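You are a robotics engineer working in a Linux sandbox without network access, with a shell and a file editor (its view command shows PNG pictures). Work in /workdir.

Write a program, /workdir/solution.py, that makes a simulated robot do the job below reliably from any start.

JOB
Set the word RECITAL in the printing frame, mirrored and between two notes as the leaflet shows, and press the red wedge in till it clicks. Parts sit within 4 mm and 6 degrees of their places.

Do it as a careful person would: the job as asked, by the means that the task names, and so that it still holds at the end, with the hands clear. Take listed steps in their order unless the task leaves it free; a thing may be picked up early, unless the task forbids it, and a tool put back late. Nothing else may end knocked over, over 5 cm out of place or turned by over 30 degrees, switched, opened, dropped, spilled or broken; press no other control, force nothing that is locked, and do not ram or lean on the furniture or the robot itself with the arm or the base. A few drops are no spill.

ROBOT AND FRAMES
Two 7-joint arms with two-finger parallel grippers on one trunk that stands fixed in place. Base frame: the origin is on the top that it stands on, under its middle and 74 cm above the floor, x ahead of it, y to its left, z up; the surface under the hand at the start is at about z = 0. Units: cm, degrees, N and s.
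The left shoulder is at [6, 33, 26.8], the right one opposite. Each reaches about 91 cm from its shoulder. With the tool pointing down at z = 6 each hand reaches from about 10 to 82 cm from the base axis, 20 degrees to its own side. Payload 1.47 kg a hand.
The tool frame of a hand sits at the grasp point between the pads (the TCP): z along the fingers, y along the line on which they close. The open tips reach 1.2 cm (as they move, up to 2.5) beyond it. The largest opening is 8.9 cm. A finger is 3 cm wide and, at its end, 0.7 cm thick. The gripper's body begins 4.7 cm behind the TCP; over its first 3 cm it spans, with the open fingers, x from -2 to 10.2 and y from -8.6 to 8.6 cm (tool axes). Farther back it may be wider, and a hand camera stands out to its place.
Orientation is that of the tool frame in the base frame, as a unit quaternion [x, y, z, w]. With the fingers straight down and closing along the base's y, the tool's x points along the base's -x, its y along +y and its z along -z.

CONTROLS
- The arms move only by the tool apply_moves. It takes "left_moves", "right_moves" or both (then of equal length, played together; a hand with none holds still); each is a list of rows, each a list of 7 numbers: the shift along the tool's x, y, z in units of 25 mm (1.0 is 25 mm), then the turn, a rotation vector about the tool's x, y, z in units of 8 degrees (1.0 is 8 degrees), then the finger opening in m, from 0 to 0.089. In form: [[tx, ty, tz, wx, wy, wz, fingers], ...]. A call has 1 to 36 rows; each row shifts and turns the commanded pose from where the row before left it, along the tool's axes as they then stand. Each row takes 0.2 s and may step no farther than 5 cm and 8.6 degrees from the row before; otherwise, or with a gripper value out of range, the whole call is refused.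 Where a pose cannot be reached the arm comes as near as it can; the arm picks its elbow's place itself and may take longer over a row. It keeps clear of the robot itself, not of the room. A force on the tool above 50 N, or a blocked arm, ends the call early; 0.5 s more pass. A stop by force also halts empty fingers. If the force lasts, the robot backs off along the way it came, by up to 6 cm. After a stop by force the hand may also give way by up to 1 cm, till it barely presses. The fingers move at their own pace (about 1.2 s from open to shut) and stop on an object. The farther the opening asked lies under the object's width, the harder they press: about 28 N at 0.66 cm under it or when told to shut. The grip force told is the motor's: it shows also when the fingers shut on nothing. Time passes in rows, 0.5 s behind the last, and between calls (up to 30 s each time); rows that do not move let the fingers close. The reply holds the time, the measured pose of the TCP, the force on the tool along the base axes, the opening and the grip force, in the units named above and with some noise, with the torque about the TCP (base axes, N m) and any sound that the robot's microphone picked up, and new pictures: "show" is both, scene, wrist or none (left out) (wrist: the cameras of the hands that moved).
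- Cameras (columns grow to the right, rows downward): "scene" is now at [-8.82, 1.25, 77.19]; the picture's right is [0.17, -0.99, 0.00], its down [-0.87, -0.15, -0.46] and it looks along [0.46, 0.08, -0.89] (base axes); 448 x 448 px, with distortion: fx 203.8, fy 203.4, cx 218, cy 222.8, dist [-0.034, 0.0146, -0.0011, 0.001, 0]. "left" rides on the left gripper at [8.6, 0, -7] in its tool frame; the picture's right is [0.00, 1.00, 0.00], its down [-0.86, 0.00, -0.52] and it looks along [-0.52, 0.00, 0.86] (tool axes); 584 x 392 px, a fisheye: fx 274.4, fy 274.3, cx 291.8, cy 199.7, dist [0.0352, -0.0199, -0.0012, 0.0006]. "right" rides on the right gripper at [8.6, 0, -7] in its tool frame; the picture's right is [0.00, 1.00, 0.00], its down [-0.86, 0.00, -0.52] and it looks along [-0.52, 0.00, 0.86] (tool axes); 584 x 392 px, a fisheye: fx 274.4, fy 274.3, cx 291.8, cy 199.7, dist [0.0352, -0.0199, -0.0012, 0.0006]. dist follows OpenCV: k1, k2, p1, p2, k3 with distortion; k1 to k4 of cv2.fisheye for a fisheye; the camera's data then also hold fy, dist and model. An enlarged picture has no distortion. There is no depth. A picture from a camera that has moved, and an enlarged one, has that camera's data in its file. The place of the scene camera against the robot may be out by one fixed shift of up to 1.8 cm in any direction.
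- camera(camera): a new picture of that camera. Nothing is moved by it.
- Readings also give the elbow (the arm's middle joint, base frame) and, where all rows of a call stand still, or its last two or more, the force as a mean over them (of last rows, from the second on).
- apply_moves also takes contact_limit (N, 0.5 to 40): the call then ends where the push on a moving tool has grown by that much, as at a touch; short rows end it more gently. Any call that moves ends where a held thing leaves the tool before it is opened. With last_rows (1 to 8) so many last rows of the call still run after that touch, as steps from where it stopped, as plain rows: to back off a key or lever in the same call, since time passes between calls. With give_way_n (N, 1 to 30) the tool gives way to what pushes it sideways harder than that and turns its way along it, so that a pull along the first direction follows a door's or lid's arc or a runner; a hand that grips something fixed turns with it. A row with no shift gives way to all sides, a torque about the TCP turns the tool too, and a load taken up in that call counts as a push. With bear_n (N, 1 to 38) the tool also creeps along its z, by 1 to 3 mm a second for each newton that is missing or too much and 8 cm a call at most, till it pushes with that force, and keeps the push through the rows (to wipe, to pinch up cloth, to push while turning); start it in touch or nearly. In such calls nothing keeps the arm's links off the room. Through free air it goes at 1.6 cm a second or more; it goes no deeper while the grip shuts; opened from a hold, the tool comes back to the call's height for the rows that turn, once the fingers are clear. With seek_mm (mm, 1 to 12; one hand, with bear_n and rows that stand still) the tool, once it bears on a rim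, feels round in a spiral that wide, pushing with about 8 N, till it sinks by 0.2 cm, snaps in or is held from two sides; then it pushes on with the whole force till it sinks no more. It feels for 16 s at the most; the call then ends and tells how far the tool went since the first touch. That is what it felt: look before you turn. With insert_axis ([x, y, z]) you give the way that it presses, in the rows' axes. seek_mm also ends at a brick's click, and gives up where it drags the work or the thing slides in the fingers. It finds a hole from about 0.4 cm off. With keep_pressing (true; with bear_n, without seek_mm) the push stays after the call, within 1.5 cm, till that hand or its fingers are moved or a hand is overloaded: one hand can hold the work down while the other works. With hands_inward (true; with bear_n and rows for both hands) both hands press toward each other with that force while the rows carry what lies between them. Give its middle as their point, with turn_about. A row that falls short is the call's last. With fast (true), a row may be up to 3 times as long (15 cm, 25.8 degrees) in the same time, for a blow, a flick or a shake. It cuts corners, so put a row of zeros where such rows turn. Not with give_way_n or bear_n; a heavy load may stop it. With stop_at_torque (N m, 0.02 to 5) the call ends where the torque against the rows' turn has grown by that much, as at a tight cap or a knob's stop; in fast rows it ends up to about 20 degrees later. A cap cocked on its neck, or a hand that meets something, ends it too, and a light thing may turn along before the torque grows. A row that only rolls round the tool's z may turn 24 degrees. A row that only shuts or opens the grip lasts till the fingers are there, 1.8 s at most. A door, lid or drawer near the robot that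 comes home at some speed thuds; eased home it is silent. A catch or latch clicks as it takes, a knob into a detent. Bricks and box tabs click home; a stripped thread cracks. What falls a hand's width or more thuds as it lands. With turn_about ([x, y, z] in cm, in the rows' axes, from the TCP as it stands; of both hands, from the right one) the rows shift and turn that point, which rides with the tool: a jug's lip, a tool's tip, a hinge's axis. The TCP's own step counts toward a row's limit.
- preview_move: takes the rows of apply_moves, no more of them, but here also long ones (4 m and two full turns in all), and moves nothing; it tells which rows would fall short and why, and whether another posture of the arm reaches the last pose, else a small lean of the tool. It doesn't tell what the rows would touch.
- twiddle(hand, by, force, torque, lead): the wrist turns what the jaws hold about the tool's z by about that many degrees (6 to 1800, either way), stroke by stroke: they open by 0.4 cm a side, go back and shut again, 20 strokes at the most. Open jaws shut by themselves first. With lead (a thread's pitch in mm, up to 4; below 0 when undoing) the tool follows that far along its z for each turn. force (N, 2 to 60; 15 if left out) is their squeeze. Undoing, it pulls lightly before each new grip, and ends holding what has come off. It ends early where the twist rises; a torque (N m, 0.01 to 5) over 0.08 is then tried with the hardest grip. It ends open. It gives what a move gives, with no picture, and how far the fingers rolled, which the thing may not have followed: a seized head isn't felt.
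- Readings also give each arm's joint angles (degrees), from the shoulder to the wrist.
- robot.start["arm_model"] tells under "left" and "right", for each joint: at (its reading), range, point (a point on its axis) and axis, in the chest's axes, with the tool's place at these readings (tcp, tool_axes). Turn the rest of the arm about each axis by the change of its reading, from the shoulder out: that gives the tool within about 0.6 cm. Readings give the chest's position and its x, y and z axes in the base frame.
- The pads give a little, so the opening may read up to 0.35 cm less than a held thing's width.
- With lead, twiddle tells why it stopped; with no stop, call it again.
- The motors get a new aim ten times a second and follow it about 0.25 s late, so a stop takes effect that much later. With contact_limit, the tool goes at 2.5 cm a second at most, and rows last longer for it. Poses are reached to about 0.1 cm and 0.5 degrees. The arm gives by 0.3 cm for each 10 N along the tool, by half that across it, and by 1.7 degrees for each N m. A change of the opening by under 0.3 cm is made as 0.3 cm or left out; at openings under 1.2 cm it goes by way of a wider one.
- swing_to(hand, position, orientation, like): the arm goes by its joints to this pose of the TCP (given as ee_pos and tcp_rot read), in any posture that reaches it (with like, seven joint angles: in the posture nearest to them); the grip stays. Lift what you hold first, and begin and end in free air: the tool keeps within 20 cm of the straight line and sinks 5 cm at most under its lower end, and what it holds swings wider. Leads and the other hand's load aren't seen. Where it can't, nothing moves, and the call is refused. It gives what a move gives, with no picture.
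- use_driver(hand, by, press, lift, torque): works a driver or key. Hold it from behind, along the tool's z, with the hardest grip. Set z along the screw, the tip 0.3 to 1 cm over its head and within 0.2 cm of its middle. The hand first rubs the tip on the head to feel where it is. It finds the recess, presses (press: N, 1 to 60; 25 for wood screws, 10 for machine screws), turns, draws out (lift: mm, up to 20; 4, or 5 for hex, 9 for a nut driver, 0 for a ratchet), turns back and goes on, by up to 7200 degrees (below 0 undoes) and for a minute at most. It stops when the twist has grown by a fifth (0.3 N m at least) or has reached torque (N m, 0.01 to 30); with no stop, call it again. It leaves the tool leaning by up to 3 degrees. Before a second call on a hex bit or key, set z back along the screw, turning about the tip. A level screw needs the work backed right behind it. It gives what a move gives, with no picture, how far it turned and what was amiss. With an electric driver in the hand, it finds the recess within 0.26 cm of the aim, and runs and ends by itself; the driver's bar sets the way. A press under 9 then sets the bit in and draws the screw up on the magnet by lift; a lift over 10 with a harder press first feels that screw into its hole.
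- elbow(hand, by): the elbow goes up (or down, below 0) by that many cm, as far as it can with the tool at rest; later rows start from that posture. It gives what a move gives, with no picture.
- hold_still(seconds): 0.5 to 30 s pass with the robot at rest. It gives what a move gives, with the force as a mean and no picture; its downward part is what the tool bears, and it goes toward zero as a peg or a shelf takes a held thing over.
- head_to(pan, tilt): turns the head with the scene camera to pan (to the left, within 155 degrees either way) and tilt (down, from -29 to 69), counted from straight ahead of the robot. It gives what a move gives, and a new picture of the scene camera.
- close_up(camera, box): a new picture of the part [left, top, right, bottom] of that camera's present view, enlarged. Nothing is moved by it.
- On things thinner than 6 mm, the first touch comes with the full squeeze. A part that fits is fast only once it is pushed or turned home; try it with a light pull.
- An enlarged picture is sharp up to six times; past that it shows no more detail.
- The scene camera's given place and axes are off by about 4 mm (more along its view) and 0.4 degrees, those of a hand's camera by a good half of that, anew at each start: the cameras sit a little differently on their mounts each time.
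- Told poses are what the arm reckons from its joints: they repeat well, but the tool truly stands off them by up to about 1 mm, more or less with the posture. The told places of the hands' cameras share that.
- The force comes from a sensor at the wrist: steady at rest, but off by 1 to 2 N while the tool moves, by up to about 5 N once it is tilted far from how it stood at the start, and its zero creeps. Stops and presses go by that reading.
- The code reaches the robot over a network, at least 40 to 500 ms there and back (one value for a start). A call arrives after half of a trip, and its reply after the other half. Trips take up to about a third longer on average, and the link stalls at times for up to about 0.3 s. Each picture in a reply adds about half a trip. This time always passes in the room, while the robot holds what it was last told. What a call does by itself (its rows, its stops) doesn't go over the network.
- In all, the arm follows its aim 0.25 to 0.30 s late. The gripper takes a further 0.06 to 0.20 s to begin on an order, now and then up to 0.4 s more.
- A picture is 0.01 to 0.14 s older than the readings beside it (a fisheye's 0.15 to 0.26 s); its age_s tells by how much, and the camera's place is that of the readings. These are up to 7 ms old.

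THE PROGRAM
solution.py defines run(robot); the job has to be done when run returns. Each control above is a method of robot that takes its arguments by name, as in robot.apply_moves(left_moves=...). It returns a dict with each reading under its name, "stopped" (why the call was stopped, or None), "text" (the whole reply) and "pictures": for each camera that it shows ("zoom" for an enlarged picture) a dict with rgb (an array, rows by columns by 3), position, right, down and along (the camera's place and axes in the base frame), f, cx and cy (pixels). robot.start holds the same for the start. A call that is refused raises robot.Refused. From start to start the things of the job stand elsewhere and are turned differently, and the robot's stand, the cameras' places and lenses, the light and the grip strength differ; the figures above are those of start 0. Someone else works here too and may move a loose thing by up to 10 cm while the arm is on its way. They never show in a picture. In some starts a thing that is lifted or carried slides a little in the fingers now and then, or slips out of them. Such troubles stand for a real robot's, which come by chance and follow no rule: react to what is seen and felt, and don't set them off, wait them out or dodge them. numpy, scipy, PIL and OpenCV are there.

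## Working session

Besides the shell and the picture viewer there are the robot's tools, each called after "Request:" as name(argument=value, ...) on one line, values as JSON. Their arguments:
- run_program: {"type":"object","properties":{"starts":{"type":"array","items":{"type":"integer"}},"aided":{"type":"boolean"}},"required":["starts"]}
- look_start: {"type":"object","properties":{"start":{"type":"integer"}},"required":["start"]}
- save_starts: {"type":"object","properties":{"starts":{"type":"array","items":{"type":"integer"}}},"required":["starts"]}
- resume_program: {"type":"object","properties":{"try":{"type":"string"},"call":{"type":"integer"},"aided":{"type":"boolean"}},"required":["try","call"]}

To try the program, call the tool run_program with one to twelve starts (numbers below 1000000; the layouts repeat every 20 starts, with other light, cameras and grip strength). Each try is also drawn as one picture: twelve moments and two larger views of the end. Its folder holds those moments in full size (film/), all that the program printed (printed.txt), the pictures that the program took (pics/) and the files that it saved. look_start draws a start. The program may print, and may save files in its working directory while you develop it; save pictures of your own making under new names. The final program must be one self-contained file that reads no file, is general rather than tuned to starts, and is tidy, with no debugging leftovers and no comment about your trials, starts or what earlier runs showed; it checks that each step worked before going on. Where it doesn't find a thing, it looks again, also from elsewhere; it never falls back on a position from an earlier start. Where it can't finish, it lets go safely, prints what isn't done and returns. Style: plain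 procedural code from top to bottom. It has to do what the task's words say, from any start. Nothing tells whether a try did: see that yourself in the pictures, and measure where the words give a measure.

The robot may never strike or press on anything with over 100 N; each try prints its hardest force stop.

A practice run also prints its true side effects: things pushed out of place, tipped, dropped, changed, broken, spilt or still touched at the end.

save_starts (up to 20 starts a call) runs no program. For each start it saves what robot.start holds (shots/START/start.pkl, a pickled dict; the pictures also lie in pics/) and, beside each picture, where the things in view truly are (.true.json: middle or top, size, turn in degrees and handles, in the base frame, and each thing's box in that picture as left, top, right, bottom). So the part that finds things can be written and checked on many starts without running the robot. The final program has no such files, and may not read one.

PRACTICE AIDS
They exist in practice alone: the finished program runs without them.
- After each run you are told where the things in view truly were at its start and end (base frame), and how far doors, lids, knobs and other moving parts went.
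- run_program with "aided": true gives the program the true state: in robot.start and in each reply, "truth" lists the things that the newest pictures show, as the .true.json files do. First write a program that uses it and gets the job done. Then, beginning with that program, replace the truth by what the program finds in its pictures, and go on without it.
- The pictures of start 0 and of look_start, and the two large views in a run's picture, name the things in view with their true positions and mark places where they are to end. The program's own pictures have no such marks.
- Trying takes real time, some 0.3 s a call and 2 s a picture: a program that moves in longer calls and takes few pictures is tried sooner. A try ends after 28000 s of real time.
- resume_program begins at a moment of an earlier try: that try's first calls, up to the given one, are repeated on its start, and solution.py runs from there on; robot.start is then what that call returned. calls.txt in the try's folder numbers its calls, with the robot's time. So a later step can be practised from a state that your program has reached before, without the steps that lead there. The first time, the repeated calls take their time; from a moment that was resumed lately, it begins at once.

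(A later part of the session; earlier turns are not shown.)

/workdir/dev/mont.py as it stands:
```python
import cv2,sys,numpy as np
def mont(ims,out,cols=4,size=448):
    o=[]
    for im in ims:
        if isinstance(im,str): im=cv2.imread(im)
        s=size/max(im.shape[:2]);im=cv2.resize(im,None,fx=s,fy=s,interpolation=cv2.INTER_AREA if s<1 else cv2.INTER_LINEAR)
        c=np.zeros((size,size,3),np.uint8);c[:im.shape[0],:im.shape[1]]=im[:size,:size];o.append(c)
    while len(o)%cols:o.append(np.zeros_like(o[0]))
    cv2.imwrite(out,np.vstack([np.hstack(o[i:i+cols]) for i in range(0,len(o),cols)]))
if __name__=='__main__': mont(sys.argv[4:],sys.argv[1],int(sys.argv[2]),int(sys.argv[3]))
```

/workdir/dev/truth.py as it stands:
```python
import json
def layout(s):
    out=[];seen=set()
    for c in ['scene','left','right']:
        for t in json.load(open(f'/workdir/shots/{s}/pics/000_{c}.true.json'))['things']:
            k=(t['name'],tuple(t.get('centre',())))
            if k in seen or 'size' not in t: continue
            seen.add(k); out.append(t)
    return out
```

```bash
cd /workdir && cat dev/p7_job.py; cat dev/hook.py
```

```text
# ---------------------------------------------------------------- handling the parts

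SQUEEZE_BY = 1.0
ENTRY_GAP = 0.35  # a block goes down this far from its neighbour and is then slid up to it
TOUCH = 4.0
HARDEST_PRESS = 46.0


def still_held(hand):
    return W.now[hand + '_grip_width'] > W.opening[hand] + 0.35


def check_held(hand):
    if not still_held(hand):
        raise Trouble('it has slipped out')


def back_off(hand):
    rise(hand, HOVER - 3 * tool(hand)[1][2, 2])


def get_above(kind):
    """Brings a hand above a part and looks at it from there; gives the grip for it."""
    part, seen_by = make_sure(find(kind)), None
    for _ in range(5):
        if part is None or part.kind != kind:
            raise Trouble('it is not where it was seen')
        plan = make_plan(part)
        forget(part)
        W.last_seen = part.place
        if plan is None:
            raise Trouble('it offers no grip')
        set_fingers(plan.hand, plan.width + OPEN_BY)
        place, R = tool(plan.hand)
        if (seen_by == plan.hand and norm(hover_over(plan.place, plan.R, plan.way) - place) < 2.5
                and norm(turn_between(R, plan.R)) < 25):
            return plan
        travel(plan.hand, plan.joints)
        part, seen_by = examine(plan.hand, part.place, kind == 'wedge', part), plan.hand
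    raise Trouble('its pose stays in doubt')


def pick_up(kind):
    """Takes a part and lifts it."""
    grip = get_above(kind)
    hand, hover = grip.hand, hover_over(grip.place, grip.R, grip.way)
    glide(hand, hover, grip.R)
    check_reach(hand, grip.place, grip.R)
    if not glide(hand, grip.place, grip.R, 0.4, contact_limit=TOUCH):
        raise Trouble('the fingers met something')
    set_fingers(hand, max(0.0, grip.width - SQUEEZE_BY))
    if not -0.4 < W.now[hand + '_grip_width'] - grip.width < 0.15:
        set_fingers(hand, grip.width + OPEN_BY)
        raise Trouble('the fingers did not close on it')
    W.grip = grip
    glide(hand, hover, grip.R, 1.0)


def let_go(grip, by):
    set_fingers(grip.hand, grip.width + by)
    W.grip = None
    back_off(grip.hand)


def put_down(grip):
    """Puts the held part on a free spot, from where it is taken anew."""
    hand = grip.hand
    stage = (find_stage(hand, grip.held, grip.width, grip.rest)
             or find_stage(hand, grip.held, grip.width, grip.rest, anywhere=True))
    if stage is None:
        raise Trouble('there is no place to put it down')
    part, joints = stage
    travel(hand, joints)
    place, R = tool_for(grip.held, part.place, part.R)
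    glide(hand, hover_over(place, R), R)
    check_reach(hand, place, R)
    if glide(hand, place + 1.2 * UP, R, 0.5, contact_limit=TOUCH):
        glide(hand, place - 0.15 * UP, R, 0.15, contact_limit=TOUCH)
    check_held(hand)
    if tool(hand)[0][2] > place[2] + 0.9:
        W.blocked.append(part.place)
        raise Trouble('it met something on its way down')
    let_go(grip, OPEN_BY)
    part.lead = 0.3
    part.sure = True
    W.loose.append(part)
    W.last_seen = None


def see_held(grip):
    """Measures how the part lies in the fingers; tells whether it could be made out."""
    place, R = tool(grip.hand)
    expected = make_part(grip.held.kind, place + R @ grip.held.place, R @ grip.held.R)
    picture = close_picture(grip.hand, expected.place, 7.5)
    coarse, fine = (evidence(picture, expected.place, expected.kind == 'wedge', known_parts(), scale)
                    for scale in (24, 64))
    finger = lattice((-PAD_HALF_WIDTH, PAD_HALF_WIDTH), grip.width / 2 + np.array([-0.1, 1]), (-1, fingertip(grip.width)))
    for view, side in itertools.product((coarse, fine), (1, -1)):
        paint_hull(view.counts, view, place + finger * [1, side, 1] @ R.T, 0)
    guesses = [make_part(expected.kind, expected.place - sunk * UP, spin(np.radians(tipped) * R[:, 1]) @ expected.R)
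               for sunk, tipped in lattice((0, 0.5), (0, 15, -15))]
    rough = min([refine(coarse, guess, 0.15, 8, turns=[R[:, 1]], anchor=expected) for guess in guesses],
                key=lambda part: part.error)
    seen = refine(fine, rough, 0.05, 10, turns=[R[:, 1]], anchor=expected)
    if seen.misfit < 0.06:
        grip.held = make_part(seen.kind, (seen.place - place) @ R, R.T @ seen.R)
    return seen.misfit < 0.06


def follow_frame(hand):
    """Measures the frame from above the slot, which is exact across it; measures it anew if it has been moved."""
    frame, _ = fit_frame([wide_picture(hand)], W.frame)
    if frame is None or norm(frame.place - W.frame.place) > 0.5:
        calibrate(hand)
        raise Trouble('the frame had to be measured anew')
    frame.place = to_world(frame, to_local(frame, W.frame.place) * [1, 0, 0])
    adopt_frame(frame)


def lower_into_slot(grip):
    """Brings the held part down in the slot, feeling for the way in; tells whether it went in."""
    hand, kind = grip.hand, grip.held.kind
    follow_frame(hand)
    made_out = see_held(grip)
    along, across = W.frame.R[:, 0], W.frame.R[:, 1]
    place, R = tool_for(grip.held, *slot_pose(kind, 0.1 if kind == 'wedge' else ENTRY_GAP))
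    check_held(hand)
    if not made_out or not is_free(place + 0.25 * UP, R, UP, grip.width):
        grip.rest = RESTS[0]
        raise Trouble('it has shifted too far in the fingers')
    glide(hand, hover_over(place, R), R)
    check_reach(hand, place, R)
    depth = FRAME_TOP - SLOT_FLOOR
    for nudge in (0, 0.09, -0.09, 0.18, -0.18):
        entry = place + nudge * (along if kind == 'wedge' else across)
        if not glide(hand, entry + (depth + 0.35) * UP, R, 0.5, contact_limit=TOUCH):
            break
        glide(hand, entry - 0.1 * UP, R, 0.15, contact_limit=TOUCH)
        check_held(hand)
        if tool(hand)[0][2] < entry[2] + 0.4:
            return True
        glide(hand, tool(hand)[0] + 0.4 * UP, R)
    back_off(hand)
    return False


def seen_in_slot(hand, part):
    """A part that should be in the slot as a picture shows it there, or None."""
    picture = close_picture(hand, part.place + UP, 7.5)
    others = [other for other in known_parts() if other is not part]
    seen = part
    for scale, sigma in ((24, 0.13), (64, 0.05)):
        seen = refine(evidence(picture, seen.place, part.kind == 'wedge', others, scale), seen, sigma, 8, anchor=part)
    return seen if seen.misfit < 0.08 else None


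def is_in_place(seen, part):
    """Whether what was seen lies where a part of the row belongs. The wedge finds its seat as it is pressed."""
    leeway = 2 if part.kind == 'wedge' else 1
    return (seen is not None and (abs(to_local(part, seen.place)) < leeway * np.array([0.33, 0.25, 0.35])).all()
            and norm(turn_between(part.R, seen.R)) < 6 * leeway)


def misplaced(parts, hand=None):
    """Those of some parts that are not seen in their places: by a hand from where it is, or else from other sides."""
    for side in (90, 270, 0):
        if parts and not hand:
            middle = np.mean([part.place for part in parts], axis=0)
            hand = aim(SIDE, middle, 27, heading_of(W.frame.R[:, 0]) + side, (15, 30, 0))
            follow_frame(hand)
        parts, hand = [part for part in parts if not is_in_place(seen_in_slot(hand, part), part)], None
    return parts


def set_in_slot(grip):
    """Sets the held part at the end of the row and checks that it sits there."""
    hand, kind = grip.hand, grip.held.kind
    found = reach(hand, *tool_for(grip.held, *slot_pose(kind)))
    if found is None:
        grip.rest = RESTS[0]
        raise Trouble('this grip does not reach the slot')
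    travel(hand, found[1])
    W.clicked = False
    if not any(lower_into_slot(grip) for _ in range(2)):
        grip.rest = RESTS[0]
        raise Trouble('it does not enter the slot')
    if kind != 'wedge':
        place, R = tool(hand)
        glide(hand, place - (ENTRY_GAP + 0.2) * W.frame.R[:, 0] + 0.05 * UP, R, 0.1, contact_limit=2 * TOUCH)
    let_go(grip, 0.8)
    part = make_part(kind, *slot_pose(kind))
    W.last_seen = part.place
    if misplaced([part], hand):
        raise Trouble('it does not sit right')
    part.in_row = True
    W.row.append(part)
    W.last_seen = None


def recover():
    """Gets the working hand clear after something went wrong."""
    if W.grip and not still_held(W.grip.hand):
        W.last_seen = tool(W.grip.hand)[0]
        let_go(W.grip, OPEN_BY)
    if W.working:
        back_off(W.working)


def persist(name, step, attempts):
    """Repeats a step until it tells that it is done, starting anew wherever something goes wrong."""
    for _ in range(attempts):
        try:
            if step():
                return
        except (Trouble, W.robot.Refused) as trouble:
            print(f'{name}: {trouble}; trying again')
            recover()
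    raise Failure(f'{name} did not succeed')


def bring_on(kind):
    """Takes a part and sets it in the row, or puts it down nearer to upright; tells whether it is in the row."""
    if W.grip is None:
        pick_up(kind)
    check_held(W.grip.hand)
    if W.grip.rest is not None:
        put_down(W.grip)
        return False
    set_in_slot(W.grip)
    return True


def press_wedge():
    """Presses on the wedge with the shut fingers, harder and harder, until it clicks."""
    if W.clicked:
        return True
    tip = to_world(W.row[-1], [0.05, 0, SIZE['wedge'][2] / 2 + fingertip(0)])
    options = [(reach(hand, tip, R), hand, R) for hand in SIDE for R in (W.frame.R @ down(0), W.frame.R @ down(180))]
    options = [option for option in options if option[0]]
    if not options:
        raise Trouble('no hand reaches it')
    (_, joints), hand, R = min(options, key=lambda option: option[0][0])
    travel(hand, joints)
    follow_frame(hand)
    set_fingers(hand, 0.0)
    check_reach(hand, tip, R)
    glide(hand, tip + 1.5 * UP, R, 0.5, contact_limit=TOUCH)
    unloaded = np.array(do('hold_still', seconds=0.5)[hand + '_wrist_force'])
    glide(hand, tip - 0.3 * UP, R, 0.15, contact_limit=TOUCH)
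    force = np.zeros(3)
    while not W.clicked and force[2] < HARDEST_PRESS and tool(hand)[0][2] > tip[2] - 0.6:
        shift = (0.015 * force * [1, 1, 0] - 0.12 * UP) @ R
        reply = do('apply_moves', **{hand + '_moves': [[*(shift / 2.5).tolist(), 0, 0, 0, 0], [0] * 7, [0] * 7]})
        force = reply[hand + '_wrist_force'] - unloaded
        if reply['stopped']:
            break
    back_off(hand)
    set_fingers(hand, 4.7)
    if not W.clicked:
        raise Trouble('it has not clicked')
    return True


def check_row():
    """Looks at every part of the row once more."""
    doubtful = misplaced(W.row)
    if doubtful:
        raise Failure('not seen in place in the frame: ' + ', '.join(part.kind for part in doubtful))
    return True


# ---------------------------------------------------------------- the job

def get_ready():
    """Parks the arms, finds the things on the table and measures the cameras' mounts."""
    for hand in SIDE:
        rise(hand, 38)
        set_fingers(hand, 4.7)
    for hand in SIDE:
        park(hand, LEAFLET_HEIGHT + 3)
    hand, picture = find_layout()
    doubtful = survey(hand, picture) + survey('right')
    calibrate('left')
    calibrate('right')
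    for place, red in doubtful + survey('left'):
        if all(norm(part.place - place) > 2 for part in W.loose):
            look_closer(place, red, 180)
    return True


def stand_clear():
    """Puts down what is still held and takes the working arm away."""
    if W.grip:
        W.grip.rest = RESTS[0] if W.grip.rest is None else W.grip.rest
        put_down(W.grip)
    if W.working:
        park(W.working, CRUISE if W.leaflet else LEAFLET_HEIGHT + 3)
    return True


def run(robot):
    vars(W).update(robot=robot, now=dict(robot.start), opening={hand: 8.9 for hand in SIDE}, working=None, grip=None,
                   refused=[], blocked=[], frame=None, leaflet=None, boards=[], loose=[], row=[], middle=0.0,
                   last_seen=None, clicked=False)
    W.cameras = {hand: hand_camera(hand, robot.start['pictures'][hand]) for hand in SIDE}
    try:
        persist('finding the work', get_ready, 3)
        for kind in STEPS[len(W.row):]:
            persist(f'setting the {kind}', lambda: bring_on(kind), 20)
        persist('pressing the wedge', press_wedge, 3)
        persist('checking the row', check_row, 3)
        print('Done: the row is set and the wedge has clicked.')
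    except Failure as failure:
        print(f'Not done: {failure}. Still to set: {STEPS[len(W.row):]}. The wedge has clicked: {W.clicked}.')
    try:
        persist('standing clear', stand_clear, 4)
    except Failure as failure:
        print(f'Not done: {failure}.')


# ---- development hooks
import time as _time, pickle as _pickle, traceback as _tb
np.set_printoptions(linewidth=200, suppress=True, precision=2)
_LOG = []
_N = [0]
_KN = {'music': 'note', 'red': 'wedge'}
def _truth(kind, place):
    best = None
    for t in W.now.get('truth') or []:
        n = t['name'].split()
        k = _KN.get(n[0]) or (n[1].upper() if n[0] == 'letter' else t['name'])
        if k == kind and 'centre' in t:
            d = norm(np.array(t['centre']) - place)
            if best is None or d < best[0]:
                best = (d, t)
    return '' if best is None else 'TRUE %s yaw %s tilt %s' % (best[1]['centre'], best[1]['yaw'], best[1]['tilt'])
def _show(p):
    if p is None:
        return 'None'
    c = p.place + (0.15 * p.R[:, 2] if p.kind != 'wedge' else 0)
    return '%s %s yaw %.1f rest %d lean %.1f misfit %.3f lead %.2f %s' % (p.kind, c, heading_of(p.R[:, 0]) if rest_of(p.R) not in (1, 2) else heading_of(p.R[:, 2]), rest_of(p.R), lean_of(p.R), getattr(p, 'misfit', -1), getattr(p, 'lead', 0), _truth(p.kind, p.place))
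def _say(*a):
    print('[%d %.0f]' % (_N[0], W.now.get('clock', 0)), *a)
def _state():
    return {k: v for k, v in vars(W).items() if k not in ('robot', 'now', 'lens')}
def _wrap(name, after):
    f = globals()[name]
    def g(*a, **k):
        r = f(*a, **k)
        after(r, *a, **k)
        return r
    globals()[name] = g
class _Robot:
    def __init__(self, robot):
        self._r = robot
        self.start, self.Refused = robot.start, robot.Refused
    def __getattr__(self, name):
        def f(**k):
            _N[0] += 1
            try:
                r = getattr(self._r, name)(**k)
            except self.Refused as e:
                _say('REFUSED', name, e, np.array(k.get('like', 0)))
                raise
            if r.get('stopped'):
                h = W.working or 'left'
                _say('  stopped', name, r['stopped'][8:90].replace('the force on the tool changed by as much as', ''), r.get(h + '_ee_pos'), r.get(h + '_wrist_force'))
            if name == 'apply_moves' and W.working and W.opening[W.working] == 0:
                _say('  press', r[W.working + '_ee_pos'], r[W.working + '_wrist_force'])
            for line in r['text'].split('\n'):
                if 'sound' in line or 'heard' in line or 'out of reach' in line or 'fall short' in line:
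                    _say('  text:', line[:200])
            if name in ('camera', 'close_up'):
                _LOG.append(dict(n=_N[0], name=name, args=k, now={a: b for a, b in {**W.now, **r}.items() if a not in ('pictures', 'text', 'arm_model')}, state=_pickle.dumps(_state())))
            return r
        return f
_wrap('examine', lambda r, hand, place, red, before=None: _say('examine', hand[0], place, 'd%.0f' % norm(tool(hand)[0] - place), '->', _show(r)))
_wrap('make_plan', lambda r, part: _say('plan', part.kind, r and (r.hand, 'set' if r.rest is None else 'rest%d' % rest_of(r.rest), 'cost %.1f tilt %.0f' % (r.cost, np.degrees(np.arcsin(r.R[2, 0]))), r.joints.round())))
def _held(r, g):
    p, R = tool(g.hand)
    _say('held', r, g.held.place, turn_between(g.R0, g.held.R), 'planned', g.p0, 'width %.2f' % W.now[g.hand + '_grip_width'], _show(make_part(g.held.kind, p + R @ g.held.place, R @ g.held.R)))
_wrap('see_held', _held)
def _picked(r, kind):
    W.grip.p0, W.grip.R0 = W.grip.held.place, W.grip.held.R
_wrap('pick_up', _picked)
def _fr(r, pics, frame, doubt=0):
    f, m = r
    _say('frame', f and (f.place[:2], '%.2f' % heading_of(f.R[:, 0])), m if doubt else '', _truth('printing frame', frame.place))
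_wrap('fit_frame', _fr)
_wrap('find_layout', lambda r: _say('layout', ['%s %.1f %.2f' % (t.place[:2], heading_of(t.R[:, 0]), t.score) for t in [W.frame, W.leaflet] + W.boards]))
_wrap('seen_in_slot', lambda r, hand, part: _say('in slot', r and ((r.place - part.place) @ W.frame.R, turn_between(W.frame.R, r.R)), _show(r)))
_wrap('lower_into_slot', lambda r, g: _say('lowered', r, (tool(g.hand)[0] - tool_for(g.held, *slot_pose(g.held.kind))[0]) @ W.frame.R, 'z %.2f' % tool(g.hand)[0][2], W.now[g.hand + '_wrist_force']))
_run = run
_hc = hand_camera
def hand_camera(hand, raw):
    return raw and _hc(hand, raw)
def run(robot):
    t = _time.time()
    for h in SIDE:
        robot.start['pictures'].setdefault(h, None)
    try:
        _run(_Robot(robot))
    except Exception:
        print(_tb.format_exc())
    _say('real time %.0f' % (_time.time() - t))
    _pickle.dump(_LOG, open('log.pkl', 'wb'))
```

```bash
cd /workdir && ls runs; cat dev/brief.sh dev/tr.sh dev/off.py; cat /tmp/t2.py; grep -n "layout" runs/013_start*/printed.txt; dev/brief.sh runs/013_start3 | tail -60
```

```text
002_start2
003_start0
004_start0
005_start2
006_start2
007_start2
008_start0
009_start0
010_start0
011_start0
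012_start0
013_start1
013_start2
013_start3
013_start6
#!/bin/bash
# the lines of a run that tell of plans and troubles
for d in "$@"; do echo "== $d"; grep -E "plan |trying again|REFUSED|Not done|Done|Traceback|Error|real time|heard|lowered False|in slot None|held False|frame None" $d/printed.txt | sed -E "s/array//; s/ +/ /g" | cut -c1-150 | awk '{k=$3 $4 $5 $6; if (k!=p || $3!="plan") print; p=k}'; done
#!/bin/bash
for d in "$@"; do echo "== $d $(grep -E "real time" $d/printed.txt)"; grep -E "trying again|REFUSED|Not done|Done|Traceback|Error|lowered False|held False|frame None|thud" $d/printed.txt | sed -E "s/ +/ /g" | cut -c1-150 | uniq -c; done
import sys,pickle,time,numpy as np,cv2
sys.path.insert(0,'/workdir/dev')
from truth import layout
import glob
for f in sorted(glob.glob('/workdir/dev/p[0-9]_*.py')): exec(compile(open(f).read(),f,'exec'))
np.set_printoptions(linewidth=200,suppress=True,precision=2)
def mkpic(p,gains=np.ones(3)):
    pic=SimpleNamespace(rgb=p['rgb'],place=np.array(p['position']),axes=np.array([p['right'],p['down'],p['along']]),f=np.array([p['f'],p.get('fy',p['f'])]),centre=np.array([p['cx'],p['cy']]),fisheye=p.get('dist') if p.get('model')=='fisheye' else None)
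    add_layers(pic,gains);return pic
def overlay(pic,part,w=6.4,layer=False):
    v=window(pic,part.place,50,w)
    im=sample(pic,pic.rgb,v.points).copy()
    if layer: im=np.dstack([sample(pic,pic.red if part.kind=='wedge' else pic.wood,v.points)*200]*3).astype(np.uint8)
    m=paint(blank(v),v,part.kind,part.place,part.R)
    cs,_=cv2.findContours(m,cv2.RETR_LIST,cv2.CHAIN_APPROX_NONE);cv2.drawContours(im,cs,-1,(0,255,0),1)
    cv2.putText(im,'%s %.3f %.2f'%(part.kind,part.misfit,getattr(part,'lead',0)),(3,16),0,0.55,(255,255,0),2)
    return im[:,:,::-1]
from mont import mont
import json
class Replay:
    def __init__(self,run):
        self.dir=glob.glob('/workdir/runs/%03d_*'%run)[0]
        self.log={e['n']:e for e in pickle.load(open(self.dir+'/log.pkl','rb'))}
    def at(self,n):
        e=self.log[n];vars(W).update(pickle.loads(e['state']));W.now=e['now']
        hand=e['args']['camera']
        fs=sorted([x for x in glob.glob(self.dir+'/pics/*.json') if 'true' not in x and '/000_' not in x],key=lambda x:int(x.split('/')[-1].split('_')[0]))
        f=fs[sorted(self.log).index(n)]
        raw=json.load(open(f));raw['rgb']=cv2.imread(f[:-4]+'png')[:,:,::-1].copy()
        raw=raw if 'position' in raw else {**raw,**raw.get('camera',{})}
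        return hand,as_picture(hand,raw)
class Resumed(Replay):
    def at(self,n):
        e=self.log[n];vars(W).update(pickle.loads(e['state']));W.now=e['now']
        hand=e['args']['camera']
        fs=sorted([x for x in glob.glob(self.dir+'/pics/*.json') if 'true' not in x and '/000_' not in x],key=lambda x:int(x.split('/')[-1].split('_')[0]))
        f=fs[len(fs)-len(self.log)+sorted(self.log).index(n)]
        raw=json.load(open(f));raw['rgb']=cv2.imread(f[:-4]+'png')[:,:,::-1].copy()
        raw=raw if 'position' in raw else {**raw,**raw.get('camera',{})}
        return hand,as_picture(hand,raw)
exec(open('/workdir/dev/off.py').read())
KN={'music':'note','red':'wedge'}
def world(s):
    L=layout(s)
    g=lambda n:[t for t in L if n in t['name']]
    W.frame=flat_thing(*g('frame')[0]['centre'][:2],g('frame')[0]['yaw'])
    W.leaflet=flat_thing(*g('leaflet')[0]['centre'][:2],g('leaflet')[0]['yaw'])
    W.boards=[flat_thing(*t['centre'][:2],t['yaw']+90) for t in g('board')]
    W.middle=W.frame.place[1];W.refused=[];W.row=[];W.loose=[];W.blocked=[]
    W.now={h+'_joint angles':PARKED for h in SIDE}
    for t in L:
        n=t['name'].split()
        k=KN.get(n[0]) or (n[1].upper() if n[0]=='letter' else None)
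        if not k: continue
        R=turn(2,t['yaw'])
        if t['tilt']>45: R=R@turn(1,90)
        z=t['foot_top_z'][0]+lowest(k,R)
        if 3<t['tilt']%90<87: z=0.6+lowest(k,R)
        W.loose.append(make_part(k,[*t['centre'][:2],z],R))
if __name__=='__main__':
  for s in map(int,sys.argv[1:]):
    world(s)
    print('layout',s,W.frame.place)
    for k in STEPS:
        c=[p for p in W.loose if p.kind==k]
        if not c:
            print('  ',k,'not in truth');p=make_part(k,*slot_pose(k));p.in_row=True;W.row.append(p);continue
        part=c[0];txt=''
        t0=time.time()
        for it in range(4):
            plan=make_plan(part)
            if not plan: txt+=' NO PLAN %s'%part.place;break
            h=plan.hand
            r=find_route(h,PARKED,plan.joints,CRUISE,False)
            txt+=' | %s %s c%.1f tilt%.0f q%s r%s'%(h[0],'set' if plan.rest is None else 'flip' if rest_of(plan.rest)!=rest_of(part.R) else 'CARRY',plan.cost,np.degrees(np.arcsin(plan.R[2,0])),plan.joints.astype(int),r and len(r))
            forget(part)
            if plan.rest is None:
                q=reach(h,*tool_for(plan.held,*slot_pose(k)))[1]
                r=find_route(h,plan.joints,q,CRUISE,False);txt+=' slot %s r%s'%(q.astype(int),r and len(r));break
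            part,q=find_stage(h,plan.held,plan.width,plan.rest);W.loose.append(part)
            r=find_route(h,plan.joints,q,CRUISE,False);txt+=' stage %s r%s'%(part.place,r and len(r))
        forget(part)
        p=make_part(k,*slot_pose(k));p.in_row=True;W.row.append(p)
        print('  ',k,'%.1fs'%(time.time()-t0),c[0].place[:2],txt)
runs/013_start1/printed.txt:1:[13 22] layout ['[16.8  -8.53] -83.3 0.65', '[ 52.22 -20.98] -87.8 0.49', '[23.67 15.47] 0.0 0.37', '[ 23.83 -34.53] -4.4 0.35']
runs/013_start2/printed.txt:1:[12 23] layout ['[30.53 -3.07] 179.3 0.62', '[59.67 -8.84] -102.4 0.37', '[33.5  19.77] 0.0 0.38', '[ 33.5  -31.07] 0.6 0.33']
runs/013_start3/printed.txt:1:[12 21] layout ['[24.67 -4.27] 24.0 0.68', '[62.  -6.6] -90.9 0.38', '[34.  19.4] -5.0 0.35', '[ 33.67 -32.1 ] 7.2 0.36']
runs/013_start6/printed.txt:1:[12 23] layout ['[24.13 -5.2 ] 94.7 0.69', '[ 58.11 -15.76] -93.6 0.47', '[29.67 22.63] 13.3 0.40', '[ 30.83 -32.53] 7.2 0.38']
[409 594] plan E ('right', 'rest0', 'cost 24.6 tilt 60', ([ -81., 38., -47., 173., -122., -69., -36.]))
[413 600] REFUSED swing_to it found no way there; nothing moved [ -81.45 37.71 -47.03 173.35 -121.57 -68.78 -36. ]
[416 603] REFUSED swing_to it found no way there; nothing moved [ -81.45 37.71 -47.03 173.35 -121.57 -68.78 -36. ]
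[419 605] REFUSED swing_to it found no way there; nothing moved [ -81.45 37.71 -47.03 173.35 -121.57 -68.78 -36. ]
setting the E: the arm found no way; trying again
[440 634] plan E ('right', 'rest0', 'cost 24.9 tilt 65', ([ -79., 50., -46., 172., -118., -78., -45.]))
[444 641] REFUSED swing_to it found no way there; nothing moved [ -79.47 49.97 -45.99 171.53 -118.26 -78.05 -45. ]
[447 645] REFUSED swing_to it found no way there; nothing moved [ -79.47 49.97 -45.99 171.53 -118.26 -78.05 -45. ]
[450 648] REFUSED swing_to it found no way there; nothing moved [ -79.47 49.97 -45.99 171.53 -118.26 -78.05 -45. ]
setting the E: the arm found no way; trying again
[471 677] plan E ('right', 'rest0', 'cost 26.1 tilt 60', ([ -65., 50., -56., 175., -116., -83., -45.]))
[476 685] REFUSED swing_to it found no way there; nothing moved [ -65.43 50.48 -56.49 175.21 -115.55 -82.88 -45. ]
[478 686] REFUSED swing_to it found no way there; nothing moved [ -77.07 43.42 -27.25 168.07 -128.03 -87. -34.94]
[481 690] REFUSED swing_to it found no way there; nothing moved [ -65.43 50.48 -56.49 175.21 -115.55 -82.88 -45. ]
setting the E: the arm found no way; trying again
[502 720] plan E ('right', 'rest0', 'cost 32.0 tilt 55', ([-18., -63., -95., 168., 159., -37., 90.]))
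[506 728] REFUSED swing_to it found no way there; nothing moved [-17.69 -63.02 -95.05 167.61 158.64 -36.68 90. ]
[509 731] REFUSED swing_to it found no way there; nothing moved [-17.69 -63.02 -95.05 167.61 158.64 -36.68 90. ]
[512 734] REFUSED swing_to it found no way there; nothing moved [-17.69 -63.02 -95.05 167.61 158.64 -36.68 90. ]
setting the E: the arm found no way; trying again
[533 763] plan E ('right', 'rest0', 'cost 32.9 tilt 55', ([ -16., -55., -100., 167., 168., -35., 75.]))
[538 771] REFUSED swing_to it found no way there; nothing moved [ -15.9 -54.98 -100.34 166.63 168.4 -34.68 75. ]
[541 775] REFUSED swing_to it found no way there; nothing moved [ -15.9 -54.98 -100.34 166.63 168.4 -34.68 75. ]
[544 778] REFUSED swing_to it found no way there; nothing moved [ -15.9 -54.98 -100.34 166.63 168.4 -34.68 75. ]
setting the E: the arm found no way; trying again
[563 806] plan E ('right', 'rest0', 'cost 35.6 tilt 65', ([ -29., -107., -102., 169., 126., -63., 123.]))
[565 809] REFUSED swing_to it found no way there; nothing moved [-45.27 -84.25 -34.6 154.6 52.89 37.34 -40.1 ]
[569 815] REFUSED swing_to it found no way there; nothing moved [ -28.72 -106.76 -102.42 169.17 126.28 -62.67 123. ]
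[572 818] REFUSED swing_to it found no way there; nothing moved [ -28.72 -106.76 -102.42 169.17 126.28 -62.67 123. ]
setting the E: the arm found no way; trying again
[592 846] plan E ('right', 'rest0', 'cost 36.7 tilt 55', ([ -3., -32., -125., 167., -161., -36., 27.]))
[595 851] REFUSED swing_to it found no way there; nothing moved [ -2.51 -32.06 -125.13 167.39 -160.58 -36.15 27. ]
[598 855] REFUSED swing_to it found no way there; nothing moved [ -2.51 -32.06 -125.13 167.39 -160.58 -36.15 27. ]
[600 856] REFUSED swing_to it found no way there; nothing moved [ 3.38 -29.97 -114.2 173. -148.83 -35.96 4.56]
setting the E: the arm found no way; trying again
[619 882] plan E ('right', 'rest0', 'cost 37.5 tilt 55', ([ 9., -25., -140., 169., -151., -39., 12.]))
[623 889] REFUSED swing_to it found no way there; nothing moved [ 9.49 -24.96 -139.62 168.81 -150.74 -39.39 12. ]
[626 892] REFUSED swing_to it found no way there; nothing moved [ 9.49 -24.96 -139.62 168.81 -150.74 -39.39 12. ]
[629 896] REFUSED swing_to it found no way there; nothing moved [ 9.49 -24.96 -139.62 168.81 -150.74 -39.39 12. ]
setting the E: the arm found no way; trying again
[648 922] plan E ('right', 'rest0', 'cost 39.5 tilt 55', ([ 22., -21., -153., 170., -145., -42., 3.]))
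[653 929] REFUSED swing_to it found no way there; nothing moved [ 21.74 -21.09 -153.24 170.08 -144.86 -42.21 3. ]
[654 929] REFUSED swing_to it found no way there; nothing moved [ 3.35 -38.06 -127.2 173. -143.79 -55.98 21.08]
[657 932] REFUSED swing_to it found no way there; nothing moved [ 21.74 -21.09 -153.24 170.08 -144.86 -42.21 3. ]
setting the E: the arm found no way; trying again
[677 961] plan E ('right', 'rest0', 'cost 39.6 tilt 55', ([ 102., -27., 129., 175., -125., -62., -27.]))
setting the E: the arm found no way; trying again
[694 993] plan E ('right', 'rest0', 'cost 40.1 tilt 60', ([ 104., -41., 129., 174., -120., -73., -39.]))
setting the E: the arm found no way; trying again
[711 1024] plan E ('right', 'rest0', 'cost 40.1 tilt 65', ([ 9., -43., -144., 162., -161., -39., 18.]))
[714 1029] REFUSED swing_to it found no way there; nothing moved [ 9.04 -42.68 -144.42 161.93 -161.5 -38.86 18. ]
[717 1032] REFUSED swing_to it found no way there; nothing moved [ 9.04 -42.68 -144.42 161.93 -161.5 -38.86 18. ]
[720 1035] REFUSED swing_to it found no way there; nothing moved [ 9.04 -42.68 -144.42 161.93 -161.5 -38.86 18. ]
setting the E: the arm found no way; trying again
[738 1061] plan E ('right', 'rest0', 'cost 40.5 tilt 55', ([ 87., -22., 142., 174., -129., -56., -21.]))
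setting the E: the arm found no way; trying again
[755 1092] plan E ('right', 'rest0', 'cost 40.5 tilt 65', ([ 90., -43., 141., 170., -122., -70., -39.]))
setting the E: the arm found no way; trying again
Not done: setting the E did not succeed. Still to set: ['E', 'R', 'note', 'wedge']. The wedge has clicked: False.
[758 1101] real time 919
```

```bash
cd /workdir && dev/brief.sh runs/013_start6 | tail -70; python3 -c "
import json
for s in (1,3,6):
    t=json.load(open(f'shots/{s}/pics/000_scene.true.json'))
    print(s)
    for x in (t if isinstance(t,list) else t.get('things',t)):
        print('  ',{k:v for k,v in x.items() if k!='box'})
"
```

```text
[198 314] REFUSED swing_to it found no way there; nothing moved [ 68.76 -32.77 -24.48 165.09 162.05 -46.7 87. ]
[201 318] REFUSED swing_to it found no way there; nothing moved [ 68.76 -32.77 -24.48 165.09 162.05 -46.7 87. ]
[204 322] REFUSED swing_to it found no way there; nothing moved [ 68.76 -32.77 -24.48 165.09 162.05 -46.7 87. ]
setting the T: the arm found no way; trying again
[210 332] plan T ('left', 'set', 'cost 27.0 tilt 0', ([ 3., -30., 18., 165., -167., -45., 36.]))
[213 338] REFUSED swing_to it found no way there; nothing moved [ 2.73 -30.46 18.13 164.56 -167.19 -45.37 36. ]
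[216 342] REFUSED swing_to it found no way there; nothing moved [ 2.73 -30.46 18.13 164.56 -167.19 -45.37 36. ]
[219 345] REFUSED swing_to it found no way there; nothing moved [ 2.73 -30.46 18.13 164.56 -167.19 -45.37 36. ]
setting the T: the arm found no way; trying again
[225 354] plan T ('left', 'set', 'cost 27.2 tilt 0', ([115., -62., -48., 171., 135., -68., -45.]))
[228 360] REFUSED swing_to it found no way there; nothing moved [115.42 -61.77 -48.18 171.14 134.85 -67.87 -45. ]
[231 364] REFUSED swing_to it found no way there; nothing moved [115.42 -61.77 -48.18 171.14 134.85 -67.87 -45. ]
[234 367] REFUSED swing_to it found no way there; nothing moved [115.42 -61.77 -48.18 171.14 134.85 -67.87 -45. ]
setting the T: the arm found no way; trying again
[241 378] plan T ('left', 'set', 'cost 27.1 tilt 0', ([ 82., -37., -32., 166., 155., -50., 99.]))
[244 386] REFUSED swing_to it found no way there; nothing moved [ 82.04 -37.36 -32.19 166.15 154.86 -49.54 99. ]
[247 390] REFUSED swing_to it found no way there; nothing moved [ 82.04 -37.36 -32.19 166.15 154.86 -49.54 99. ]
[250 393] REFUSED swing_to it found no way there; nothing moved [ 82.04 -37.36 -32.19 166.15 154.86 -49.54 99. ]
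setting the T: the arm found no way; trying again
[256 403] plan T ('left', 'set', 'cost 27.3 tilt 0', ([ 54., -30., -15., 164., 169., -45., 75.]))
[259 410] REFUSED swing_to it found no way there; nothing moved [ 54.21 -29.65 -15.48 164.32 169.23 -44.94 75. ]
[262 414] REFUSED swing_to it found no way there; nothing moved [ 54.21 -29.65 -15.48 164.32 169.23 -44.94 75. ]
[265 419] REFUSED swing_to it found no way there; nothing moved [ 54.21 -29.65 -15.48 164.32 169.23 -44.94 75. ]
setting the T: the arm found no way; trying again
[271 427] plan T ('left', 'set', 'cost 28.7 tilt 0', ([ 97., -45., -40., 168., 146., -55., 114.]))
[274 435] REFUSED swing_to it found no way there; nothing moved [ 96.81 -45.22 -39.88 167.88 146.22 -54.95 114. ]
[277 439] REFUSED swing_to it found no way there; nothing moved [ 96.81 -45.22 -39.88 167.88 146.22 -54.95 114. ]
[279 440] REFUSED swing_to it found no way there; nothing moved [104.68 -56.6 -29.17 173. 143.27 -53.76 109.73]
setting the T: the arm found no way; trying again
[285 450] plan T ('left', 'set', 'cost 30.7 tilt 0', ([110., -56., -46., 170., 138., -64., 129.]))
[288 458] REFUSED swing_to it found no way there; nothing moved [110.27 -56.45 -46.06 170.18 137.89 -63.51 129. ]
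[291 461] REFUSED swing_to it found no way there; nothing moved [110.27 -56.45 -46.06 170.18 137.89 -63.51 129. ]
[294 465] REFUSED swing_to it found no way there; nothing moved [110.27 -56.45 -46.06 170.18 137.89 -63.51 129. ]
setting the T: the arm found no way; trying again
[301 476] plan T ('left', 'set', 'cost 33.8 tilt 0', ([123., -71., -51., 173., 131., -76., 144.]))
[306 487] REFUSED swing_to it found no way there; nothing moved [123.22 -71.14 -51.04 172.69 130.63 -75.82 144. ]
[309 490] REFUSED swing_to it found no way there; nothing moved [123.22 -71.14 -51.04 172.69 130.63 -75.82 144. ]
[312 494] REFUSED swing_to it found no way there; nothing moved [123.22 -71.14 -51.04 172.69 130.63 -75.82 144. ]
setting the T: the arm found no way; trying again
[318 504] plan T ('left', 'set', 'cost 41.3 tilt 0', ([ 128., 60., -133., 171., -136., -66., 162.]))
[322 514] REFUSED swing_to it found no way there; nothing moved [ 127.7 59.68 -132.53 170.74 -135.93 -66.15 162. ]
[325 518] REFUSED swing_to it found no way there; nothing moved [ 127.7 59.68 -132.53 170.74 -135.93 -66.15 162. ]
[328 521] REFUSED swing_to it found no way there; nothing moved [ 127.7 59.68 -132.53 170.74 -135.93 -66.15 162. ]
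setting the T: the arm found no way; trying again
[337 536] plan T ('left', 'set', 'cost 42.1 tilt 0', ([ 128., 60., -133., 171., -136., -66., -18.]))
[343 547] REFUSED swing_to it found no way there; nothing moved [ 127.8 59.63 -132.52 170.72 -135.93 -66.12 -18. ]
[346 550] REFUSED swing_to it found no way there; nothing moved [ 127.8 59.63 -132.52 170.72 -135.93 -66.12 -18. ]
[349 554] REFUSED swing_to it found no way there; nothing moved [ 127.8 59.63 -132.52 170.72 -135.93 -66.12 -18. ]
setting the T: the arm found no way; trying again
[357 565] plan T ('right', 'rest0', 'cost 10.1 tilt -18', ([65., 46., 14., 70., 4., 77., 48.]))
[365 580] plan T ('left', 'set', 'cost 29.5 tilt 0', ([128., -77., -52., 174., 129., -81., -30.]))
[375 597] REFUSED swing_to it found no way there; nothing moved [128.14 -76.88 -52.28 173.63 128.71 -80.82 -30. ]
[378 600] REFUSED swing_to it found no way there; nothing moved [128.14 -76.88 -52.28 173.63 128.71 -80.82 -30. ]
[381 603] REFUSED swing_to it found no way there; nothing moved [128.14 -76.88 -52.28 173.63 128.71 -80.82 -30. ]
setting the T: the arm found no way; trying again
[388 613] plan T ('left', 'set', 'cost 52.0 tilt 0', ([-115., 32., 158., 165., 164., -46., -96.]))
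[393 622] REFUSED swing_to it found no way there; nothing moved [-114.65 31.78 157.54 164.81 163.8 -46.14 -96. ]
[394 622] REFUSED swing_to it found no way there; nothing moved [ -94.55 37.34 136.64 155.46 162.04 -58.85 -122.61]
[397 626] REFUSED swing_to it found no way there; nothing moved [-114.65 31.78 157.54 164.81 163.8 -46.14 -96. ]
setting the T: the arm found no way; trying again
[406 640] plan T ('left', 'set', 'cost 55.7 tilt 0', ([-115., 32., 158., 165., 164., -46., 84.]))
[411 650] REFUSED swing_to it found no way there; nothing moved [-114.57 31.79 157.53 164.81 163.79 -46.15 84. ]
[414 654] REFUSED swing_to it found no way there; nothing moved [-114.57 31.79 157.53 164.81 163.79 -46.15 84. ]
[417 657] REFUSED swing_to it found no way there; nothing moved [-114.57 31.79 157.53 164.81 163.79 -46.15 84. ]
setting the T: the arm found no way; trying again
[424 668] plan T ('right', 'rest0', 'cost 10.1 tilt -18', ([65., 46., 14., 70., 4., 77., 48.]))
[447 716] plan T ('left', 'set', 'cost 8.8 tilt 0', ([ 45., 20., 12., 112., -6., 49., 90.]))
setting the T: the fingers did not close on it; trying again
Not done: setting the T did not succeed. Still to set: ['T', 'I', 'C', 'E', 'R', 'note', 'wedge']. The wedge has clicked: False.
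[462 744] real time 542
1
   {'name': 'printing frame', 'centre': [16.5, -8.5, 0.8], 'size': [23.1, 6.9, 1.6], 'yaw': -82.0, 'tilt': 0, 'foot_top_z': [0.0, 1.6]}
   {'name': 'music note block', 'centre': [26.5, 25.0, 1.8], 'size': [1.7, 3.4, 2.3], 'yaw': -15.0, 'tilt': 0, 'foot_top_z': [0.6, 2.9]}
   {'name': 'letter l block', 'centre': [22.0, -33.4, 1.8], 'size': [2.0, 3.4, 2.3], 'yaw': 176.0, 'tilt': 0, 'foot_top_z': [0.6, 2.9]}
   {'name': 'letter a block', 'centre': [35.1, 23.6, 1.6], 'size': [2.8, 3.4, 2.3], 'yaw': 113.0, 'tilt': 14, 'foot_top_z': [0.0, 3.3]}
   {'name': 'letter t block', 'centre': [3.0, 21.2, 1.2], 'size': [2.6, 3.4, 2.3], 'yaw': -172.0, 'tilt': 0, 'foot_top_z': [0.0, 2.3]}
   {'name': 'letter i block', 'centre': [30.7, 5.1, 1.2], 'size': [1.2, 3.4, 2.3], 'yaw': 83.0, 'tilt': 0, 'foot_top_z': [0.0, 2.3]}
   {'name': 'letter c block', 'centre': [30.7, -32.5, 1.8], 'size': [2.3, 3.4, 2.3], 'yaw': 109.0, 'tilt': 0, 'foot_top_z': [0.6, 2.9]}
   {'name': 'letter e block', 'centre': [29.2, -44.0, 1.8], 'size': [2.2, 3.4, 2.3], 'yaw': -173.0, 'tilt': 0, 'foot_top_z': [0.6, 2.9]}
   {'name': 'letter r block', 'centre': [19.5, 23.4, 1.8], 'size': [2.4, 3.4, 2.3], 'yaw': -74.0, 'tilt': 0, 'foot_top_z': [0.6, 2.9]}
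   {'name': 'music note block', 'centre': [30.7, -26.9, 1.8], 'size': [1.7, 3.4, 2.3], 'yaw': -109.0, 'tilt': 0, 'foot_top_z': [0.6, 2.9]}
   {'name': 'red locking wedge', 'centre': [15.8, -25.4, 1.4], 'size': [1.6, 3.2, 3.4], 'yaw': 79.0, 'tilt': 90, 'foot_top_z': [0.6, 2.2]}
   {'name': 'type setting leaflet', 'centre': [52.6, -21.8, 13.3], 'size': [42.0, 19.3, 26.5], 'yaw': -87.0, 'tilt': 0, 'foot_top_z': [0.0, 26.5]}
   {'name': 'blue paint bottle', 'centre': [58.0, 18.1, 7.8], 'size': [5.2, 5.2, 15.6], 'yaw': -68.0, 'tilt': 0, 'foot_top_z': [0.0, 15.6]}
   {'name': 'letter f block', 'centre': [23.7, 11.5, 1.8], 'size': [1.8, 3.4, 2.3], 'yaw': -89.0, 'tilt': 0, 'foot_top_z': [0.6, 2.9]}
   {'name': 'orange jotter', 'centre': [51.5, -66.5, 1.8], 'size': [14.8, 21.0, 1.2], 'yaw': -95.0, 'tilt': 0, 'foot_top_z': [1.2, 2.4]}
   {'name': 'second type board', 'centre': [23.9, -34.9, 0.3], 'size': [19.0, 22.0, 0.6], 'yaw': -94.0, 'tilt': 0, 'foot_top_z': [0.0, 0.6]}
3
   {'name': 'printing frame', 'centre': [25.1, -4.1, 0.8], 'size': [23.1, 6.9, 1.6], 'yaw': 24.0, 'tilt': 0, 'foot_top_z': [0.0, 1.6]}
   {'name': 'music note block', 'centre': [32.0, 31.5, 0.9], 'size': [1.7, 3.4, 2.3], 'yaw': 78.0, 'tilt': 90, 'foot_top_z': [0.0, 1.7]}
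   {'name': 'letter l block', 'centre': [33.3, -21.1, 1.5], 'size': [2.0, 3.4, 2.3], 'yaw': -49.0, 'tilt': 14, 'foot_top_z': [0.0, 3.1]}
   {'name': 'letter a block', 'centre': [25.7, 16.1, 1.8], 'size': [2.8, 3.4, 2.3], 'yaw': 65.0, 'tilt': 0, 'foot_top_z': [0.6, 2.9]}
   {'name': 'letter t block', 'centre': [16.3, 19.6, 1.2], 'size': [2.6, 3.4, 2.3], 'yaw': -175.0, 'tilt': 0, 'foot_top_z': [0.0, 2.3]}
   {'name': 'letter i block', 'centre': [38.3, 30.0, 1.5], 'size': [1.2, 3.4, 2.3], 'yaw': 132.0, 'tilt': 14, 'foot_top_z': [0.0, 3.0]}
   {'name': 'letter c block', 'centre': [22.8, -25.8, 1.8], 'size': [2.3, 3.4, 2.3], 'yaw': -80.0, 'tilt': 0, 'foot_top_z': [0.6, 2.9]}
   {'name': 'letter e block', 'centre': [21.5, -41.0, 1.1], 'size': [2.2, 3.4, 2.3], 'yaw': 11.0, 'tilt': 90, 'foot_top_z': [0.0, 2.2]}
   {'name': 'letter r block', 'centre': [40.8, 10.2, 1.8], 'size': [2.4, 3.4, 2.3], 'yaw': 101.0, 'tilt': 0, 'foot_top_z': [0.6, 2.9]}
   {'name': 'music note block', 'centre': [39.3, -36.5, 1.8], 'size': [1.7, 3.4, 2.3], 'yaw': 165.0, 'tilt': 0, 'foot_top_z': [0.6, 2.9]}
   {'name': 'red locking wedge', 'centre': [29.3, -34.5, 1.4], 'size': [1.6, 3.2, 3.4], 'yaw': 166.0, 'tilt': 90, 'foot_top_z': [0.6, 2.2]}
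   {'name': 'second type board', 'centre': [34.1, -31.7, 0.3], 'size': [19.0, 22.0, 0.6], 'yaw': -83.0, 'tilt': 0, 'foot_top_z': [0.0, 0.6]}
   {'name': 'type setting leaflet', 'centre': [63.1, -6.9, 13.3], 'size': [42.0, 19.3, 26.5], 'yaw': -88.0, 'tilt': 0, 'foot_top_z': [0.0, 26.5]}
   {'name': 'letter f block', 'centre': [34.2, 15.6, 1.8], 'size': [1.8, 3.4, 2.3], 'yaw': -95.0, 'tilt': 0, 'foot_top_z': [0.6, 2.9]}
   {'name': 'first type board', 'centre': [34.6, 19.6, 0.3], 'size': [19.0, 22.0, 0.6], 'yaw': -95.0, 'tilt': 0, 'foot_top_z': [0.0, 0.6]}
   {'name': 'blue paint bottle', 'centre': [68.0, 23.1, 7.8], 'size': [5.2, 5.2, 15.6], 'yaw': -68.0, 'tilt': 0, 'foot_top_z': [0.0, 15.6]}
6
   {'name': 'printing frame', 'centre': [23.9, -5.1, 0.8], 'size': [23.1, 6.9, 1.6], 'yaw': 95.0, 'tilt': 0, 'foot_top_z': [0.0, 1.6]}
   {'name': 'music note block', 'centre': [30.1, 29.5, 1.8], 'size': [1.7, 3.4, 2.3], 'yaw': 173.0, 'tilt': 0, 'foot_top_z': [0.6, 2.9]}
   {'name': 'letter l block', 'centre': [39.9, -26.8, 1.8], 'size': [2.0, 3.4, 2.3], 'yaw': -59.0, 'tilt': 0, 'foot_top_z': [0.6, 2.9]}
   {'name': 'letter a block', 'centre': [38.0, 16.1, 1.8], 'size': [2.8, 3.4, 2.3], 'yaw': -68.0, 'tilt': 0, 'foot_top_z': [0.6, 2.9]}
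   {'name': 'letter t block', 'centre': [17.2, 26.7, 1.8], 'size': [2.6, 3.4, 2.3], 'yaw': -153.0, 'tilt': 0, 'foot_top_z': [0.6, 2.9]}
   {'name': 'letter i block', 'centre': [35.5, 21.3, 1.8], 'size': [1.2, 3.4, 2.3], 'yaw': -162.0, 'tilt': 0, 'foot_top_z': [0.6, 2.9]}
   {'name': 'letter c block', 'centre': [21.1, -33.4, 1.8], 'size': [2.3, 3.4, 2.3], 'yaw': -23.0, 'tilt': 0, 'foot_top_z': [0.6, 2.9]}
   {'name': 'letter e block', 'centre': [34.5, -31.5, 1.8], 'size': [2.2, 3.4, 2.3], 'yaw': -10.0, 'tilt': 0, 'foot_top_z': [0.6, 2.9]}
   {'name': 'letter r block', 'centre': [24.6, 19.8, 1.8], 'size': [2.4, 3.4, 2.3], 'yaw': 165.0, 'tilt': 0, 'foot_top_z': [0.6, 2.9]}
   {'name': 'music note block', 'centre': [40.8, -19.3, 0.9], 'size': [1.7, 3.4, 2.3], 'yaw': 33.0, 'tilt': 90, 'foot_top_z': [0.0, 1.7]}
   {'name': 'red locking wedge', 'centre': [28.2, -22.7, 1.3], 'size': [1.6, 3.2, 3.4], 'yaw': 97.0, 'tilt': 75, 'foot_top_z': [-0.2, 2.7]}
   {'name': 'second type board', 'centre': [31.0, -32.4, 0.3], 'size': [19.0, 22.0, 0.6], 'yaw': -83.0, 'tilt': 0, 'foot_top_z': [0.0, 0.6]}
   {'name': 'type setting leaflet', 'centre': [59.1, -16.6, 13.3], 'size': [42.0, 19.3, 26.5], 'yaw': -92.0, 'tilt': 0, 'foot_top_z': [0.0, 26.5]}
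   {'name': 'letter f block', 'centre': [30.4, 19.1, 1.8], 'size': [1.8, 3.4, 2.3], 'yaw': -74.0, 'tilt': 0, 'foot_top_z': [0.6, 2.9]}
   {'name': 'first type board', 'centre': [29.3, 22.9, 0.3], 'size': [19.0, 22.0, 0.6], 'yaw': -74.0, 'tilt': 0, 'foot_top_z': [0.0, 0.6]}
   {'name': 'blue paint bottle', 'centre': [63.0, 23.1, 7.8], 'size': [5.2, 5.2, 15.6], 'yaw': -68.0, 'tilt': 0, 'foot_top_z': [0.0, 15.6]}
```

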